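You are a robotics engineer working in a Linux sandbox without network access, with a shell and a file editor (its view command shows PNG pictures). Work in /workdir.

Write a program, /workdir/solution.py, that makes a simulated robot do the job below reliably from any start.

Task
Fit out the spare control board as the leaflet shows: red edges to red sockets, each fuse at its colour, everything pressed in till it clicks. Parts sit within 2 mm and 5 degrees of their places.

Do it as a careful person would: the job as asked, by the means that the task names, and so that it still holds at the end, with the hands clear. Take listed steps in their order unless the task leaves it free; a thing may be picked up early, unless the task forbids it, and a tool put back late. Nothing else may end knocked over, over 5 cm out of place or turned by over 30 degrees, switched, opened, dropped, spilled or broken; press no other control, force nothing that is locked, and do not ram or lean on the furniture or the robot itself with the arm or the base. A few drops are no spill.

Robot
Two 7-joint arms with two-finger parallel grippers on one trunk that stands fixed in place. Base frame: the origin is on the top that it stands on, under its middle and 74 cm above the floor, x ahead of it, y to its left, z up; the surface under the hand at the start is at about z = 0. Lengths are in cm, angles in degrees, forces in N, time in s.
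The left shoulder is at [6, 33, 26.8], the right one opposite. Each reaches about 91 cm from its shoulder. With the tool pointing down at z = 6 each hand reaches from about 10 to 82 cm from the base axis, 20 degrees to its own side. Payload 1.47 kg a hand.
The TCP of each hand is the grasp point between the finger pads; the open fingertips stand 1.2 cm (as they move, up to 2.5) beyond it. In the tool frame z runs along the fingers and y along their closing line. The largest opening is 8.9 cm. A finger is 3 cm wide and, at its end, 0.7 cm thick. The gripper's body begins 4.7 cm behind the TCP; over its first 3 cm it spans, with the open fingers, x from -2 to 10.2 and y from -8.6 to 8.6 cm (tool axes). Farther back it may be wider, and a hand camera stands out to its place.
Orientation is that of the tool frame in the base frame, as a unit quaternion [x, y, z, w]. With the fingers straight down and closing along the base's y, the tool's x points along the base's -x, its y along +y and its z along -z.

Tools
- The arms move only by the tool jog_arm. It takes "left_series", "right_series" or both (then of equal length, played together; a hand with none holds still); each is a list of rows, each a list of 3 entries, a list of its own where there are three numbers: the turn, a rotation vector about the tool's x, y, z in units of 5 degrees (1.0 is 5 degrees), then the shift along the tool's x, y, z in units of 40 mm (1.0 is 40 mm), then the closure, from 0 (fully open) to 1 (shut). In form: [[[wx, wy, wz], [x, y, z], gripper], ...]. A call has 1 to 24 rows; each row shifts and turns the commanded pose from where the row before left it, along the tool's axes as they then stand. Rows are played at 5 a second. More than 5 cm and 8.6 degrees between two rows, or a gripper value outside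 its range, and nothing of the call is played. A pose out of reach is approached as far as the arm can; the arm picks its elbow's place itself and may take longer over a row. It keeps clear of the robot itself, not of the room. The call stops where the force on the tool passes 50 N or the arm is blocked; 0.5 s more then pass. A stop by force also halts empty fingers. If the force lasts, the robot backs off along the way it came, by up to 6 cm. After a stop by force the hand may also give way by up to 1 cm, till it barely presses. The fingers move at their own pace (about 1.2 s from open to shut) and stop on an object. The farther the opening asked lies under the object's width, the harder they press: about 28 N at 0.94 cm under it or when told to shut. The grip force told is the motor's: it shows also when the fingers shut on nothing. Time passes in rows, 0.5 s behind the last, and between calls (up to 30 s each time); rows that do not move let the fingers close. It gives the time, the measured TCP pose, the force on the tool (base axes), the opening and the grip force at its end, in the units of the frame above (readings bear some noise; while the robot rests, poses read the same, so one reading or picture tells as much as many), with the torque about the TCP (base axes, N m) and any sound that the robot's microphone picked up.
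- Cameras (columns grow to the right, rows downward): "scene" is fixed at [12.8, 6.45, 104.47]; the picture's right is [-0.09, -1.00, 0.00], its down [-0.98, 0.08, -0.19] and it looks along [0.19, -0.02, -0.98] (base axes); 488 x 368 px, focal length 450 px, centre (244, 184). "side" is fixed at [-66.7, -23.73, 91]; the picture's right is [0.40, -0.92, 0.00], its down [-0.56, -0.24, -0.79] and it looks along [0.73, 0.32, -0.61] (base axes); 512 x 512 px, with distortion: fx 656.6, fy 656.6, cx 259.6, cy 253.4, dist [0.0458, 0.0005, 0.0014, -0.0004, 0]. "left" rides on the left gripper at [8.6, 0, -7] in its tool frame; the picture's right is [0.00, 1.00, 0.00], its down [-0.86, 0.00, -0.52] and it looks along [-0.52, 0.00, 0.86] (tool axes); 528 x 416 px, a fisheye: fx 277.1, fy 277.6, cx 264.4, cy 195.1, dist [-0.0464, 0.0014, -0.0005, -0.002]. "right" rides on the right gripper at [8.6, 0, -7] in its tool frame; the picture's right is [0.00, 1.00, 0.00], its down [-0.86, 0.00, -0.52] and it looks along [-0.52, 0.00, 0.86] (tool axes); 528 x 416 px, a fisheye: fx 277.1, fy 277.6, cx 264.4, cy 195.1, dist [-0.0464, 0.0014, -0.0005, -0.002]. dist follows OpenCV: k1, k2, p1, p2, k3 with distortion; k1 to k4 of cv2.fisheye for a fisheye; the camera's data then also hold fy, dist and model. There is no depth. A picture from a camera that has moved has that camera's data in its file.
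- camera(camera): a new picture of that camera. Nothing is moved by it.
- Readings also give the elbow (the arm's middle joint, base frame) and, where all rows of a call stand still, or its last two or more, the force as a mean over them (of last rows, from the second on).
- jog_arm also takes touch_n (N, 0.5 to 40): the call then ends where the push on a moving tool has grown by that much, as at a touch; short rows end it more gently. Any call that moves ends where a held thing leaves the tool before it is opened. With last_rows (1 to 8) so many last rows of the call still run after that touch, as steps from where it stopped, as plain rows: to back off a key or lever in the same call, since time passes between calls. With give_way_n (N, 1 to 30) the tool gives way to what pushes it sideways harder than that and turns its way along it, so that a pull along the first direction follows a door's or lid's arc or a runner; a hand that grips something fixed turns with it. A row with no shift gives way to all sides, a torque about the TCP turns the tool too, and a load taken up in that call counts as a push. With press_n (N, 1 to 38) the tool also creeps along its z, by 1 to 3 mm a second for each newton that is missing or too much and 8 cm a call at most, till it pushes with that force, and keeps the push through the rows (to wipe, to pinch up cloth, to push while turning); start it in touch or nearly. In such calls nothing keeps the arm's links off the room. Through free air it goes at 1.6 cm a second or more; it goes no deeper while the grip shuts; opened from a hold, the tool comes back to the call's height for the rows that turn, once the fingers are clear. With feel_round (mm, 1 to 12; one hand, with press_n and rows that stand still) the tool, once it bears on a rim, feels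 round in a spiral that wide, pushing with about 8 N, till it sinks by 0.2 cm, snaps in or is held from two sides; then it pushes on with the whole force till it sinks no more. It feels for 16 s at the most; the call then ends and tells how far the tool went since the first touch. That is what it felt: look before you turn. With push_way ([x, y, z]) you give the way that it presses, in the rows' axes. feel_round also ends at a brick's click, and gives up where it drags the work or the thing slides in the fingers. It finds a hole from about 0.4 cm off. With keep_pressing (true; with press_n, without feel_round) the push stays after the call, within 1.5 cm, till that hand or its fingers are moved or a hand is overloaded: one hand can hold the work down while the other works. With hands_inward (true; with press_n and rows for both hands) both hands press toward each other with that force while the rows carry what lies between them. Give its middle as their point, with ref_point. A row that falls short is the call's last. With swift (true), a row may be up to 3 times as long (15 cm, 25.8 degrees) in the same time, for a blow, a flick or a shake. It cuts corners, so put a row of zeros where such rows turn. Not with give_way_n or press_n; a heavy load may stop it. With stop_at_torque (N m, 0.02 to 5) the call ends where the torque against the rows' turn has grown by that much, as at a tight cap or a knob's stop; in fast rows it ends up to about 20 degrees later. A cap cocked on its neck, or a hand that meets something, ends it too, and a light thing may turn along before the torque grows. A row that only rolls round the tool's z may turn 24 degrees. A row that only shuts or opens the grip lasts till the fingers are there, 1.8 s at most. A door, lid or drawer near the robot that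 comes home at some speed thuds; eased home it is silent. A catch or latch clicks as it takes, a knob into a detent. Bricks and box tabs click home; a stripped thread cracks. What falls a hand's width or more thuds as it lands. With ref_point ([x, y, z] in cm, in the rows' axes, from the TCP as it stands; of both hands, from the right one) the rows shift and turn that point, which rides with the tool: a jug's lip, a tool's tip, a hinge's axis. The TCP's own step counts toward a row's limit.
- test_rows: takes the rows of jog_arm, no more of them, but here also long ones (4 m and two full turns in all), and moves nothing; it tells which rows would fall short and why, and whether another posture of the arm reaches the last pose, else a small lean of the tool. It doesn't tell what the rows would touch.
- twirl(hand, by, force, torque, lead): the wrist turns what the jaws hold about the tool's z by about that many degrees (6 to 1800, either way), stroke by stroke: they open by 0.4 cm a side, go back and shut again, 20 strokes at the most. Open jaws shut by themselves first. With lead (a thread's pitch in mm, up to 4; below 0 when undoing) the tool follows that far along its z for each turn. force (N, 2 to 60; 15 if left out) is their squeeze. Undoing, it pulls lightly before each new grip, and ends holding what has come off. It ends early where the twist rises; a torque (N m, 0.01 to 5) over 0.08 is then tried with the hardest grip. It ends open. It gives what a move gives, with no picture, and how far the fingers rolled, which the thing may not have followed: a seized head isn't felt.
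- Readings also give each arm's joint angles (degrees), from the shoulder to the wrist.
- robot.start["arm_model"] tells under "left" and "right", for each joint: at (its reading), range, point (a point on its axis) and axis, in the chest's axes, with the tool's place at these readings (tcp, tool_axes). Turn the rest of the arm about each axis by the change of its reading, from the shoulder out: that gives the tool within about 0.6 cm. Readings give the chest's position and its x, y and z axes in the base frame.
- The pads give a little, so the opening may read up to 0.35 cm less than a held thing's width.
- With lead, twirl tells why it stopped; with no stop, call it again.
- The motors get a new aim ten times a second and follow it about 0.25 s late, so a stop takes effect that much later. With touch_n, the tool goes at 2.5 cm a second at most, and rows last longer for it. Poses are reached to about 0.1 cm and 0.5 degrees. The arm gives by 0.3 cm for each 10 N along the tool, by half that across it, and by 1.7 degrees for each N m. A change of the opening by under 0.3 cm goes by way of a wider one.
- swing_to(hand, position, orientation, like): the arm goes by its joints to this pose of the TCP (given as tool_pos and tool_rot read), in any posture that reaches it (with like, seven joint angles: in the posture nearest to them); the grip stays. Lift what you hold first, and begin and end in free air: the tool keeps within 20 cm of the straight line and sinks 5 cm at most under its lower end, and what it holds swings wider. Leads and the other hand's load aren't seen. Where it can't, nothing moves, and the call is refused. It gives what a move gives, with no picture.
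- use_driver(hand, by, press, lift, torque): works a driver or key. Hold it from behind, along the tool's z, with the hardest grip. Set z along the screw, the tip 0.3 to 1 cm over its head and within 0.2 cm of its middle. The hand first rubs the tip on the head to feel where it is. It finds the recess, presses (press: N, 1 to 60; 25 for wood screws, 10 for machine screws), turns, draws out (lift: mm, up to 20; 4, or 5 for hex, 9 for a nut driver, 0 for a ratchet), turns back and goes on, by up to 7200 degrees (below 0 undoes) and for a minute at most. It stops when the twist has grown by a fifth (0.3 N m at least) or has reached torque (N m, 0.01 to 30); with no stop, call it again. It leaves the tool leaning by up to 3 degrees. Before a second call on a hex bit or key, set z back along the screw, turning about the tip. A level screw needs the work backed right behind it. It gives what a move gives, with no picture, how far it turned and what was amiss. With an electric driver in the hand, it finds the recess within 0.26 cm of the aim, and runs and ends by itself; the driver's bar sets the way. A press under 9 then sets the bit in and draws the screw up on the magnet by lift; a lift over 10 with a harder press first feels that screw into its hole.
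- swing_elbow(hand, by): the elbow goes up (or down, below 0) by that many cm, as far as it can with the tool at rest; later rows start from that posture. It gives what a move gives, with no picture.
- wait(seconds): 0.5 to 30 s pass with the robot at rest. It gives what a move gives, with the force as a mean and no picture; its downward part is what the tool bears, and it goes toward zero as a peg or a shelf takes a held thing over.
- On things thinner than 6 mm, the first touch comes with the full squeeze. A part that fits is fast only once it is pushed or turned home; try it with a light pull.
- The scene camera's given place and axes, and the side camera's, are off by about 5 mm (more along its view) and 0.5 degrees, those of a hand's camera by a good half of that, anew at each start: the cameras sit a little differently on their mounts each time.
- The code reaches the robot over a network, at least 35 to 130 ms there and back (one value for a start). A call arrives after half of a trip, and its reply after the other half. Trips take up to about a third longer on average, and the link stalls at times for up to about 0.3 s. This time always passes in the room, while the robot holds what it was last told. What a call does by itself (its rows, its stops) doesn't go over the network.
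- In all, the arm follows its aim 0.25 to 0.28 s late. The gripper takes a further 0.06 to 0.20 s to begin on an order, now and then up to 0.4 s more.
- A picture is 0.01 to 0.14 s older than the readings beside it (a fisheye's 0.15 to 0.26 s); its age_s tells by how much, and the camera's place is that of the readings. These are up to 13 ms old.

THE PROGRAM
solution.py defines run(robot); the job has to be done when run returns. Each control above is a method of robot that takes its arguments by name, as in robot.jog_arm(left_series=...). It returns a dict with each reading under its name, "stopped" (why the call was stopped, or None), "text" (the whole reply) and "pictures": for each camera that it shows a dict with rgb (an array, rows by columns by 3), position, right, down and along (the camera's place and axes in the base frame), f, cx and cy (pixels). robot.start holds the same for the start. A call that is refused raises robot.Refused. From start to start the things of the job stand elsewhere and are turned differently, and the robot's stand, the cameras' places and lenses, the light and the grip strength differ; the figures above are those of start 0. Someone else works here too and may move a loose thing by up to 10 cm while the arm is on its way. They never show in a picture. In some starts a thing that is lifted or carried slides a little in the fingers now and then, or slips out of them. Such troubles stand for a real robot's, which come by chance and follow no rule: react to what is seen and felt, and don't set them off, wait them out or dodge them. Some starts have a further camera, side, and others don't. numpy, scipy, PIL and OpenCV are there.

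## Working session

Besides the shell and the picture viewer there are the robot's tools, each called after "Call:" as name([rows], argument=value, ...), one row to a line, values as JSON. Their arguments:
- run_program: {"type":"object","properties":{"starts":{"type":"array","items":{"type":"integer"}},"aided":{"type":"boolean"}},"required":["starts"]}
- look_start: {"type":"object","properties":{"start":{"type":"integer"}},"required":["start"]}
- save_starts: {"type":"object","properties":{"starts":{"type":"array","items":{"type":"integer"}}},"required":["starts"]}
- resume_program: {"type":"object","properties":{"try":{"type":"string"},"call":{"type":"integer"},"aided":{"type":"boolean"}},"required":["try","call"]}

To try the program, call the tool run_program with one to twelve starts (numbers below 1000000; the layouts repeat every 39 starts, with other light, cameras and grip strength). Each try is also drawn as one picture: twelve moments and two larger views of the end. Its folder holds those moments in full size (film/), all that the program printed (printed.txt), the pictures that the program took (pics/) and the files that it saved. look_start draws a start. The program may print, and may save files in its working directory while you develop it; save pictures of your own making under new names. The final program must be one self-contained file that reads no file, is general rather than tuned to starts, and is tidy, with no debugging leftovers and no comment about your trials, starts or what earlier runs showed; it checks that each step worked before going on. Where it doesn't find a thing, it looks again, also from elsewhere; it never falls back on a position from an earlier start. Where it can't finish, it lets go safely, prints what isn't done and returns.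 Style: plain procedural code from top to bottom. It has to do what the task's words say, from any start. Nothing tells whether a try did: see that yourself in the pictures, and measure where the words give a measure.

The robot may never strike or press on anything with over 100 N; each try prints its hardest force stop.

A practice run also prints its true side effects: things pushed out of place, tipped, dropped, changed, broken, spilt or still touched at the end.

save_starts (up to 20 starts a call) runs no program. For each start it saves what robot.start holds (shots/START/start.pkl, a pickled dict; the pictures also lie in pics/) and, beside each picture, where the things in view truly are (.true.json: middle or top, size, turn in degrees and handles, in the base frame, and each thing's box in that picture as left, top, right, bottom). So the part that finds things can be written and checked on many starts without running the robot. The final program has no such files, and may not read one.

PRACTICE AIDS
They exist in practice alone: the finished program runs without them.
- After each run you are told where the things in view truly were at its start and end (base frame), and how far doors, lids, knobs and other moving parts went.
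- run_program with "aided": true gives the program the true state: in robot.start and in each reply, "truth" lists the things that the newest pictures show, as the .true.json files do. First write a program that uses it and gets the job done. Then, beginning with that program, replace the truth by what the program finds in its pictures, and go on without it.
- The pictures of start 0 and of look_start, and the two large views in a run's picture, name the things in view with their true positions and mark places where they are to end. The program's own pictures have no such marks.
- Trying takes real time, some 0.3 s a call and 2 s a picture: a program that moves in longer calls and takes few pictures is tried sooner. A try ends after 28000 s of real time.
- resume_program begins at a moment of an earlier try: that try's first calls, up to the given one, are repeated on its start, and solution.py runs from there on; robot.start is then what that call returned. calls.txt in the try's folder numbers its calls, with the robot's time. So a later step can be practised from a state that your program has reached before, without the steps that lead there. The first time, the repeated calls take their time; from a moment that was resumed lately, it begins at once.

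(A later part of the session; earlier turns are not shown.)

```bash
cd /workdir && cat src/job.py src/dev.py; cat tmp/ed.py tmp/lg.py
```

```text
# ---------------------------------------------------------------- taking, fitting and laying down parts


def raised(tool, height):
    """The tool pose this much higher, along the steepest way that keeps the fingers beside what they grip."""
    return shifted(tool, height * unit(UP - tool[2, 1] * tool[:3, 1]))


def hover(hand, tool, postures):
    """Brings the tool to a stand above this pose, in a posture from which it can go straight down to it."""
    take_up(hand)
    goal = raised(tool, 5.5)
    above, reached = solve_postures(hand, goal, postures)
    above = above[reached][:4]
    return travel(hand, goal, above[np.argsort(np.abs(above - joints_of(hand)).max(1) / 100 + np.arange(len(above)) / 2)])


def back_off(hand, height=5.0):
    jog(hand, raised(state["tool"][hand], height), step=1.5, touch_n=15)


def holds(hand, move):
    return -0.4 < state["readings"][hand + "_finger_gap"] - move["width"] < 0.3


def let_go(hand, move, part):
    """Opens the fingers a little and lifts them clear."""
    part["pose"] = state["tool"][hand] @ part["in_hand"]
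    set_gap(hand, move["width"] + SLACK)
    state["held"][hand] = None
    state["parts"].append(part)
    back_off(hand)


def pick(part, move):
    """Takes the part and lifts it; tells whether it is in the hand."""
    hand, model = move["hand"], MODELS[part["kind"]]
    if not hover(hand, part["pose"] @ move["tool"], move["postures"][0]):
        return False
    set_gap(hand, move["width"] + SLACK)
    for height, spread in ((4.0, 0.25), (1.0, 0.08)):
        stopped = jog(hand, raised(part["pose"] @ move["tool"], height), touch_n=6)["stopped"]
        if stopped or not refit(part, [look(hand)], spread):
            back_off(hand, 5.5 - height)
            lose(part, centre_of(part))
            return False
    goal = part["pose"] @ move["tool"]
    jog(hand, raised(goal, 0.5), raised(goal, -0.04), step=0.25, touch_n=5, rest=1)
    trace("at grasp", hand, goal)
    if apart(state["tool"][hand], goal)[0] < 0.4:
        set_gap(hand, 0)
    if not holds(hand, move):
        set_gap(hand, move["width"] + SLACK)
        back_off(hand)
        lose(part, centre_of(part))
        return False
    in_hand = inverse(state["tool"][hand]) @ part["pose"]
    gripped = model["centres"][move["solid"]]
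    rot = tilting(in_hand[:3, move["axis"]], [0, np.sign(in_hand[1, move["axis"]]), 0]) @ in_hand[:3, :3]
    part["in_hand"] = frame(rot, apply(in_hand, gripped) * [1, 0, 1] - rot @ gripped)
    part["rise"] = state["tool"][hand][2, :3]
    forget(part)
    state["held"][hand] = part
    note_obstacles()
    back_off(hand)
    return True


def measure_held(hand, part, height=None):
    """Looks where the part sits in the fingers; height is that of its pins, if they bear on something.

    Gives the view, or None if the part is not recognised.
    """
    view, kind = look(hand), part["kind"]
    model, tool, screens = MODELS[kind], view["tool"], scenery()
    known = tool @ part["in_hand"]
    to_tool = np.kron(np.eye(2), tool[:3, :3].T)
    loose = 30 * to_tool.T @ firmness_of([0.4, 0.06, 0.4], [1.5, 12, 1.5]) @ to_tool
    T = fit(model, known, [view], [(ROUGH, 4), (MEDIUM, 4)], (known, loose), screens, 20)[0]
    ray = unit(apply(T, middle_of(model)) - view["camera"][:3, 3])
    slid = np.linalg.norm(np.cross(ray, apply(T, middle_of(model)) - apply(known, middle_of(model))))
    way, depth_spread = tool[:3, :3] @ part["rise"], 0.04 + max(0, slid - 0.1)
    if height is not None:
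        way, depth_spread, known = UP, 0.04, shifted(known, (height - known[2, 3]) * UP)
    loose[:3, :3] += 30 * np.outer(way, way) / depth_spread ** 2
    T = fit(model, T, [view], [(MEDIUM, 2), (FINE, 5)], (known, loose), screens)[0]
    verdict = judge(kind, T, [view], screens)
    trace("held", part, (inverse(tool) @ T, slid, verdict))
    if verdict["share"] < 0.3:
        return None
    part["in_hand"] = inverse(tool) @ T
    return view


def board_in(view, screens=()):
    """The board's pose as this view shows it."""
    anchor = (state["board"], 50 * firmness_of([0.08, 0.08, 0.04], 0.15))
    return fit(MODELS["board"], state["board"], [view], [(MEDIUM, 2), (FINE, 3)], anchor, scenery()[1:] + list(screens))[0]


def insert(part, move, rim):
    """Lines the held part up over its seat and pushes it in; tells how far above its seat it ended."""
    hand, seat = move["hand"], move["goal"]
    on_board, entry = inverse(state["board"]) @ seat, rim - seat[2, 3]
    goal, clicks = seat @ inverse(part["in_hand"]), state["clicks"]
    for height in (2.2, 0.35, 0.35, 0.35):
        jog(hand, shifted(goal, (entry + height) * UP), step=0.6, touch_n=8)
        view = measure_held(hand, part) if holds(hand, move) else None
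        if view is None:
            return None
        seen = board_in(view, [(MODELS[part["kind"]], view["tool"] @ part["in_hand"])])
        goal = seen @ on_board @ inverse(part["in_hand"])
        trace("over seat", hand, (goal, seen))
        if height > 1 or apart(shifted(goal, (view["tool"] - goal)[2, 3] * UP), view["tool"])[0] > 0.25:
            continue
        jog(hand, shifted(goal, (entry + 0.1) * UP), shifted(goal, -0.3 * UP), step=0.1, touch_n=12, rest=1)
        left = (state["tool"][hand] - goal)[2, 3]
        trace("pushed", hand, goal)
        if state["clicks"] > clicks or left < entry - 0.3:
            return left
        if measure_held(hand, part, rim - 0.03) is not None:
            goal = seen @ on_board @ inverse(part["in_hand"])
        jog(hand, shifted(state["tool"][hand], 0.6 * UP), touch_n=8)
    return None


def set_down(part, move, pose):
    """Lowers the held part to this pose till it touches, and lets go."""
    hand = move["hand"]
    goal = pose @ inverse(part["in_hand"])
    jog(hand, raised(goal, 1.5), touch_n=5)
    if measure_held(hand, part) is not None:
        goal = pose @ inverse(part["in_hand"])
    jog(hand, raised(goal, 0.4), raised(goal, -0.5), step=0.2, touch_n=3)
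    let_go(hand, move, part)


def press_home(part):
    """Presses on the part with the shut fingertips; tells whether it clicked."""
    model, clicks = MODELS[part["kind"]], state["clicks"]
    top = apply(part["pose"], model["bounds"][1] * UP)
    fingers = make_model(finger_boxes(0)[:2] + finger_boxes(0)[3:5])
    tools = np.array([frame(turn("z", heading(part["pose"]) + yaw) @ POINT_DOWN, top + finger_tip(0) * UP) for yaw in range(0, 360, 30)])
    risks = risk_of(separation(tools, fingers, solids_near([BENCH] + scenery([part]), top, 5)))
    grasps = [{"cost": risk, "tool": inverse(part["pose"]) @ tool, "width": 0} for risk, tool in zip(risks, tools)]
    for move in with_hands(grasps, [part["pose"]])[:2]:
        hand, goal = move["hand"], part["pose"] @ move["tool"]
        if hover(hand, goal, move["postures"][0]):
            set_gap(hand, 0)
            jog(hand, shifted(goal, UP), touch_n=6)
            look(hand)
            jog(hand, shifted(goal, 0.3 * UP), shifted(goal, -1.5 * UP), step=0.15, touch_n=20)
            back_off(hand)
            break
    return state["clicks"] > clicks


def off_seat(part, seat):
    """Sideways distance, height and angle of the part from its seat."""
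    middle = middle_of(MODELS[part["kind"]])
    offset = apply(part["pose"], middle) - apply(seat, middle)
    return np.linalg.norm(offset[:2]), offset[2], apart(part["pose"], seat)[1]


def check_seated(part, seat, views):
    """Measures a part that was put in its seat; tells whether it sits true."""
    model, screens = MODELS[part["kind"]], scenery([part])
    anchor = (seat, 30 * firmness_of([0.3, 0.3, 0.06 if len(views) == 1 else 0.5], 8))
    part["pose"] = fit(model, part["pose"], views, [(ROUGH, 3), (MEDIUM, 3), (FINE, 4)], anchor, screens)[0]
    sideways, height, angle = off_seat(part, seat)
    verdict = judge(part["kind"], part["pose"], views, screens)
    trace("seated", part, (sideways, height, angle, verdict))
    return verdict["share"] > 0.3 and sideways < 0.2 and height < 0.2 and angle < 5


def finish_seating(part, move, clicked):
    """Checks the released part, and presses it home if need be; tells whether it sits in its seat."""
    seat = move["goal"]
    if clicked and check_seated(part, seat, [look(move["hand"])]):
        return True
    for attempt in range(3):
        views = []
        for _ in range(2):
            views += filter(None, [view_of(centre_of(part), 13 + 1.6 * radius_of(part["kind"]), "close", views)])
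        if check_seated(part, seat, views) and (clicked or attempt == 2):
            return True
        sideways, height, angle = off_seat(part, seat)
        if attempt == 2 or sideways > 0.4 or height > 0.7 or angle > 18:
            return False
        clicked = press_home(part) or clicked


def put_back(part, move, origin):
    """Lays the held part where it came from, or else straight below the hand."""
    hand = move["hand"]
    jog(hand, rest=4)
    if holds(hand, move) and hover(hand, origin @ inverse(part["in_hand"]), move["postures"][0]) and holds(hand, move):
        set_down(part, move, origin)
    elif holds(hand, move):
        jog(hand, shifted(state["tool"][hand], -state["tool"][hand][2, 3] * UP), step=0.4, touch_n=3)
        let_go(hand, move, part)
        lose(part, centre_of(part))
    else:
        state["held"][hand] = None
        state["hints"].append(origin[:3, 3])
        lose(part, state["tool"][hand][:3, 3])


def carry(part, move, rim):
    """Takes the part to its seat or to a better spot; tells whether it now sits in its seat."""
    hand, clicks = move["hand"], state["clicks"]
    if not pick(part, move):
        return False
    origin = part["pose"]
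    there = holds(hand, move) and hover(hand, move["goal"] @ inverse(part["in_hand"]), move["postures"][1]) and holds(hand, move)
    if there and not move["fitting"]:
        set_down(part, move, move["goal"])
    elif there and insert(part, move, rim) is not None:
        let_go(hand, move, part)
        if finish_seating(part, move, state["clicks"] > clicks):
            part.update(seated=True, pose=move["goal"])
            return True
        lose(part, centre_of(part))
    else:
        back_off(hand, 4.0 * there)
        put_back(part, move, origin)
    return False


def fit_part(kind, place, rim):
    """Finds a part of this kind and fits it in its place; tells whether that worked."""
    for attempt in range(12):
        state["setbacks"] = max(0, attempt - 1)
        part = find_part(kind)
        if part is None:
            return False
        move = plan_move(part, place)
        trace("plan", part, move)
        if move is None:
            lose(part, centre_of(part))
        elif carry(part, move, rim):
            return True
    return False


def prepare(robot):
    state.clear()
    state.update(robot=robot, readings=dict(robot.start), random=np.random.default_rng(0), clicks=0, setbacks=0,
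                 active="left", parts=[], holders=[], hints=[], tried=[], closure={hand: 0.0 for hand in HANDS},
                 held={hand: None for hand in HANDS}, mount={hand: np.eye(4) for hand in HANDS},
                 sightings={hand: [] for hand in HANDS})
    state["tool"] = {hand: tool_pose(hand) for hand in HANDS}
    state["arms"] = {hand: read_arm_model(hand) for hand in HANDS}
    state["camera_in_tool"] = {hand: inverse(tool_pose(hand)) @ camera_frame(robot.start["pictures"][hand]) for hand in HANDS}


def run(robot):
    prepare(robot)
    views = first_look()
    if views is None:
        print("The board was not found; nothing is fitted.")
        return
    note_obstacles()
    state["parking"] = {hand: choose_parking(hand) for hand in HANDS}
    survey(views, first_time=True)
    del views
    for kind in ("fan bridge", "host module"):
        find_part(kind)
    for number, step in enumerate(STEPS):
        if not fit_part(*step):
            print("Not fitted:", ", ".join(kind for kind, _, _ in STEPS[number:]))
            break
    else:
        print("All parts are fitted.")
    for hand in HANDS:
        park(hand)
import pickle, copy
np.set_printoptions(precision=2, suppress=True, linewidth=250)
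DEV={'n':0,'t0':time.time(),'truth':[],'cpu':0,'where':{}}
def log(*a):
    with open('log.txt','a') as f: print(*a,file=f)
def deg(d): return np.r_[d[:3],np.degrees(d[3:])]
def onb(p): return apply(inverse(state['board']),p) if state.get('board') is not None else np.array(p)
def vs(j): return 'sh %.2f fi %.2f hue %.2f lead %.2f g %d %s'%(j['share'],j['fine'],j['hue'],j['lead'],j['gain'],'GOOD' if j['good'] else 'bad')
def ps(kind,T):
    c=apply(T,middle_of(MODELS[kind])); s=f"{kind} {onb(c)} up {T[2,:3]}"
    th=[t for t in DEV['truth'] if t['name'].split()[-1]==kind.split()[-1]]
    if th:
        t=min(th,key=lambda t:np.linalg.norm(c-t['centre']))
        if np.linalg.norm(c-t['centre'])<3: s+=f" [err {c-t['centre']} tilt {t['tilt']}]"
    return s
def trace(name,a,r):
    if name in('ranked',): return
    if name in('swing_to','jog_arm'): DEV['cpu']=time.process_time()
    if name=='refused': log('REFUSED',a,r)
    elif name=='picture':
        DEV['n']+=1
        keep={k:copy.deepcopy(state.get(k)) for k in('board','mount','leaflet','holders','parts','held','camera_in_tool','parking','walls')}
        pickle.dump(dict(pic={k:v for k,v in a.items() if k!='rgb'},cam=r['name'],state=keep,readings={k:v for k,v in state['readings'].items() if k not in('pictures','text','arm_model','truth')}),open(f"v{DEV['n']:03d}.pkl",'wb'))
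        log(f"  pic {DEV['n']} {r['name']}")
    elif name in('swing_to','jog_arm'):
        h=a.get('hand') or ('left' if 'left_series' in a else 'right')
        log('    ',name[:3],h[0],'t',r['clock'],onb(r[h+'_tool_pos']),'lean %.0f'%np.degrees(np.arccos(min(1,-tool_pose(h)[2,2]))),'gap',r[h+'_finger_gap'],'F',r[h+'_wrist_force'],('dq %.0f'%np.abs(np.array(r[h+'_joint angles'])-a['like']).max()) if 'like' in a else '',
            ('STOP '+r['stopped'].replace('the force on the tool changed by as much as was asked','touch').split(';')[0][:120]) if r['stopped'] else '',('HEARD '+str(r['heard'])) if r.get('heard') else '','real %.0f'%(time.time()-DEV['t0']))
    elif name=='board': log('board score %.2f'%a,[round(f[1],2) for f in r])
    elif name=='holder': log('holder score %.2f'%a,[round(f[2],2) for f in r],onb(r[0][1][:3,3]),{h:deg(difference(state['mount'][h],np.eye(4))) for h in HANDS})
    elif name=='identify': log('  identify at',onb(a[1]),a[2].round(1),ps(a[0],r[0]),vs(r[1]))
    elif name=='refit': log('  refit',ps(a['kind'],r[0]),'moved',deg(difference(r[0],a['pose'])),vs(r[1]))
    elif name=='plan':
        ln=lambda T:round(np.degrees(np.arccos(-T[2,2])))*(1 if T[2,0]>0 else -1); m=r
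        log('PLAN',ps(a['kind'],a['pose']),'None' if m is None else f"{'FIT' if m['fitting'] else 'down'} {m['hand']} cost {m['cost']:.2f} grip {m['solid']},{m['axis']} lean {ln(a['pose']@m['tool'])} -> {ln(m['goal']@m['tool'])} tip {apply(m['tool'],[0,0,finger_tip(m['width'])])} short {m['short']:.2f} to {onb(m['goal'][:3,3])}")
    elif name in('at grasp','pushed'): log('  '+name,'tool off',np.kron(np.eye(2),state['board'][:3,:3].T)@deg(difference(state['tool'][a],r)))
    elif name=='over seat': log('  over seat: tool off',np.kron(np.eye(2),state['board'][:3,:3].T)@deg(difference(state['tool'][a],r[0])),'board seen',deg(difference(r[1],state['board'])))
    elif name=='held': log('  held change',deg(difference(r[0],a['in_hand'])),'slid %.2f'%r[1],vs(r[2]))
    elif name=='seated': log('SEATED?',ps(a['kind'],a['pose']),'side %.2f height %.2f angle %.1f'%r[:3],vs(r[3]))
    else: log(name,a,r)
_run=run
def run(robot):
    pickle.dump({k:v for k,v in robot.start.items() if k!='pictures'},open('start.pkl','wb'))
    def note(r):
        th=r.get('truth'); th=th['things'] if isinstance(th,dict) else th
        if th is not None:
            DEV['truth']=th
            for t in th:
                if t['name'][-4:] in('flet','lder') and t['centre'][0]>0:
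                    w=(t['centre'],t['yaw']); o=DEV['where'].setdefault(t['name'],w)
                    if o!=w: log('MOVED',t['name'],o,w); DEV['where'][t['name']]=w
        return r
    class Wrapped:
        start=robot.start; Refused=robot.Refused
        def camera(self,**k): return note(robot.camera(**k))
        def __getattr__(self,n): return getattr(robot,n)
        def swing_to(self,**k):
            h=k['hand']; rec=dict(hand=h,q0=joints_of(h),like=np.array(k['like']),other=joints_of(other_hand(h)),t0=state['readings']['clock'],gap=state['readings'][h+'_finger_gap'],held=state['held'][h] is not None,cpu=time.process_time()-DEV['cpu'])
            try:
                r=robot.swing_to(**k); rec.update(q1=np.array(r[h+'_joint angles']),t1=r['clock'],stopped=r['stopped'],text=r['text'][:200]); return r
            finally:
                with open('swings.pkl','ab') as f: pickle.dump(rec,f)
    try: _run(Wrapped())
    except Exception:
        import traceback; log(traceback.format_exc()); raise
def sub(f,a,b,n=1):
    s=open(f'/workdir/src/{f}.py').read(); assert s.count(a)>=1,(f,a); open(f'/workdir/src/{f}.py','w').write(s.replace(a,b) if n==0 else s.replace(a,b,n))
def redef(f,name,text):
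    import re
    s=open(f'/workdir/src/{f}.py').read(); m=re.search(r'^def %s\(.*?(?=^\S|\Z)'%name,s,re.S|re.M); assert m,name
    open(f'/workdir/src/{f}.py','w').write(s[:m.start()]+(text.strip('\n')+'\n\n\n' if text else '')+s[m.end():])
import sys,re
run=sys.argv[1]; pat=sys.argv[2] if len(sys.argv)>2 else ''; n=int(sys.argv[3]) if len(sys.argv)>3 else 60; full=len(sys.argv)>4
L=open(f'/workdir/runs/{run}/log.txt').read().splitlines()
if pat.isdigit(): i0=int(pat)
else: i0=next((i for i,l in enumerate(L) if re.search(pat,l)),0)
k=0
for i,l in enumerate(L[i0:],i0):
    if not full and (re.match(r' +(swi|jog) ',l) and 'HEARD' not in l and 'STOP' not in l or re.match(r' +pic',l)): continue
    l=re.sub(r' +',' ',l).replace('[ ','[').replace(' ]',']'); l=re.sub(r'stopped in row \d+ \(\w+ hand\): ','',l); l=re.sub(r' real \d+','',l); l=re.sub(r'(?<![\d])0\.',r'.',l)
    print(i,l[:200]); k+=1
    if k>=n: break
```

```bash
cd /workdir && cat src/x1.py src/x2.py; cat tmp/lab2.py; cat tmp/lab.py | head -50; ls runs | tail -30; cp -r src src_ctx5
```

```text
def _run(robot):
    prepare(robot); views=first_look(); note_obstacles()
    state["parking"] = {hand: choose_parking(hand) for hand in HANDS}
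    log('leaflet',state['leaflet'][:3,3],heading(state['leaflet']))
    state['low boxes'].append((state['board']@frame(None,[0,0,2]),np.array([45,26,2])))
    R=state['random']
    for hand in HANDS:
        take_up(hand)
        for i in range(70):
            rot=turn('z',R.uniform(0,360))@POINT_DOWN@turn('y',R.choice([0,0,R.uniform(-40,62)]))
            T=frame(rot,apply(state['board'],[R.uniform(-36,36),R.uniform(-20,16),R.uniform(10,20)]))
            q,c=find_postures(hand,T,travel_balls(hand),joints_of(other_hand(hand)),1.5,16)[0]
            if len(q): travel(hand,T,q[R.integers(min(len(q),5)):][:1])
        look(hand)
def _run(robot):
    prepare(robot); views=first_look(); note_obstacles()
    state["parking"] = {hand: choose_parking(hand) for hand in HANDS}
    state['low boxes'].append((state['board']@frame(None,[0,0,2]),np.array([55,36,2])))
    R=state['random']=np.random.default_rng(int(abs(robot.start['left_tool_pos'][0])*100))
    for hand in HANDS:
        take_up(hand); n=0
        while n<170:
            rot=turn('z',R.uniform(0,360))@POINT_DOWN@turn('y',R.choice([0,R.uniform(-45,62),R.uniform(30,62)]))
            T=frame(rot,[R.uniform(-5,38),R.uniform(-30,50)*(1 if hand=='left' else -1),R.uniform(8,18)])
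            q,c=find_postures(hand,T,travel_balls(hand),joints_of(other_hand(hand)),0.3,16)[0]
            if not len(q): continue
            goal=q[R.integers(len(q))]
            if np.abs(goal-joints_of(hand)).max()>130 and R.uniform()<0.9: continue
            ok=True
            for p in plan_path(hand,joints_of(hand),goal) or []:
                a=joints_of(hand); k=int(np.ceil((np.abs(p-a)*[1,1,1,1,.7,.7,.4]).max()/18))
                for w in np.linspace(a,p,k+1)[1:]:
                    n+=1; ok=swing(hand,w)=='there' and np.abs(joints_of(hand)-w).max()<25
                    if not ok: break
                if not ok: break
        look(hand)
exec(open('/workdir/tmp/lab.py').read())
def pics(run):
    return [f for f in sorted(glob.glob(f'/workdir/runs/{run}/pics/*.png'),key=lambda f:int(os.path.basename(f).split('_')[0])) if not os.path.basename(f).startswith('000')]
def restore(run,n):
    d=pickle.load(open(f'/workdir/runs/{run}/v{n:03d}.pkl','rb')); s=int(run.split('start')[1])
    if state.get('run')!=run:
        f=f'/workdir/runs/{run}/start.pkl'
        if os.path.exists(f):
            state.clear(); state.update(readings=pickle.load(open(f,'rb')),random=np.random.default_rng(0),sightings={h:[] for h in HANDS}); state['arms']={h:read_arm_model(h) for h in HANDS}
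        else: begin(s)
        state.update(run=run,active='left',setbacks=0,tried=[],hints=[])
    state.update({k:v for k,v in d['state'].items() if v is not None}); state['readings'].update(d['readings'])
    state['tool']={h:tool_pose(h) for h in HANDS}
    pic=dict(d['pic'],rgb=cv2.imread(pics(run)[n-1])[:,:,::-1].copy())
    if state.get('board') is not None: note_obstacles()
    return make_view(d['cam'],pic)
def closest(hand,q,other=None):
    arm=state['arms'][hand]; c=arm_balls(hand,q)[0]; r=arm['radii']; L=arm['links']; out={}
    def g(a,ra,b,rb): 
        d=np.linalg.norm(a[:,None]-b[None],axis=-1)-ra[:,None]-rb[None]; return round(d.min(),1)
    out['trunk']=g(c,r,TRUNK_BALLS[:,:3],TRUNK_BALLS[:,3]); o=state['arms'][other_hand(hand)]['column']; out['ocol']=g(c,r,o[:,:3],o[:,3])
    o=arm['column']; out['col']=g(c[L>=4],r[L>=4],o[:,:3],o[:,3])
    for n,(a,b) in dict(l1=(L==1,L>=4),l2=(L==2,L>=5),l34=((L==3)|(L==4),L==6)).items(): out[n]=g(c[a],r[a],c[b],r[b])
    out['wall']=[round((box_distance(c,[w])-r).min(),1) for w in state['walls']]
    return out,tool_frames(hand,q)[0][:3,3].round(1)
import os; os.environ['OMP_NUM_THREADS']=os.environ['OPENBLAS_NUM_THREADS']='1'
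import sys,glob,pickle,time,json,re
for f in 'head geom models arm motion vision views search parts grasp plan finding job'.split():
    if os.path.exists(f'/workdir/src/{f}.py'): exec(compile(open(f'/workdir/src/{f}.py').read(),f,'exec'))
cv2.setNumThreads(1)
np.set_printoptions(precision=3,suppress=True,linewidth=200)
def trace(*a): pass
def deg(d): return np.r_[d[:3],np.degrees(d[3:])]
TRUTH=pickle.load(open('/workdir/tmp/truth.pkl','rb'))
def begin(s):
    st=pickle.load(open(f'/workdir/shots/{s%39 if not os.path.exists(f"/workdir/shots/{s}") else s}/start.pkl','rb')); state.clear()
    state.update(readings=dict(st),random=np.random.default_rng(0),mount={h:np.eye(4) for h in HANDS},held={h:None for h in HANDS},sightings={h:[] for h in HANDS},parts=[],holders=[])
    state['arms']={h:read_arm_model(h) for h in HANDS}
    state['camera_in_tool']={h:inverse(tool_pose(h))@camera_frame(st['pictures'][h]) for h in HANDS}
    return st
def load(f,mount=False):
    d=pickle.load(open(f,'rb')); c=d['cam']
    state['readings'][c+'_finger_gap']=d['gap']
    if 'readings' in d: state['readings'].update(d['readings'])
    else:
        for h in HANDS: state['readings'][h+'_joint angles']=[0,0,0,0,0,0,0]
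    if mount: state['mount']=d['mount']
    state['camera_in_tool']=d['cit']
    v=make_view(c,d['pic']); v['file']=f; v['d']=d; return v
def show(model,T,patch,size=None):
    r=compare(model,T,patch,FINE,False) if patch else None
    if r is None: return (np.zeros((size,size*2,3),np.uint8))
    im=patch_layer(patch,1,2)[0]
    syn=blur((r['cover']@r['colours']+(1-r['cover'].sum(2))[...,None]*r['behind']).astype(np.float32),.62)*r['mask']
    o=np.hstack([im,syn])
    o=(np.clip(o,0,1)**.8*255).astype(np.uint8)[:,:,::-1]
    if size:
        k=size/max(im.shape[:2]); o=cv2.resize(o,None,fx=k,fy=k,interpolation=cv2.INTER_CUBIC)[:size,:2*size]
        o=cv2.copyMakeBorder(o,0,size-o.shape[0],0,2*size-o.shape[1],0)
    return o
def sheet(ims,cols,out='/workdir/tmp/a.png'):
    ims=list(ims)
    while len(ims)%cols: ims.append(ims[0]*0)
    cv2.imwrite(out,np.vstack([np.hstack(ims[i:i+cols]) for i in range(0,len(ims),cols)]))
def u8(a): return (np.clip(a if a.ndim==3 else np.dstack([a]*3),0,1)*255).astype(np.uint8)[:,:,::-1].copy()
def scatter(xs,ys,size=420,label=''):
    im=np.full((size,size,3),255,np.uint8); xs=np.array(xs,float); ys=np.array(ys,float)
    f=lambda v:(v-v.min())/(np.ptp(v)+1e-9)*(size-40)+20
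    for x,y in zip(f(xs),f(ys)): cv2.circle(im,(int(x),int(size-y)),2,(200,0,0),-1)
    cv2.putText(im,'%s x %.1f..%.1f y %.1f..%.1f'%(label,xs.min(),xs.max(),ys.min(),ys.max()),(4,12),0,.42,(0,0,0)); return im
003_start0
004_start0
005_start0
006_start0
007_start0
008_start0
009_start0
010_start12
010_start19
010_start36
010_start5
011_start0
011_start2
011_start36
011_start7
012_start0
012_start12
012_start2
012_start7
013_start0
013_start2
013_start36
013_start7
014_start0
014_start14
014_start2
014_start7
```

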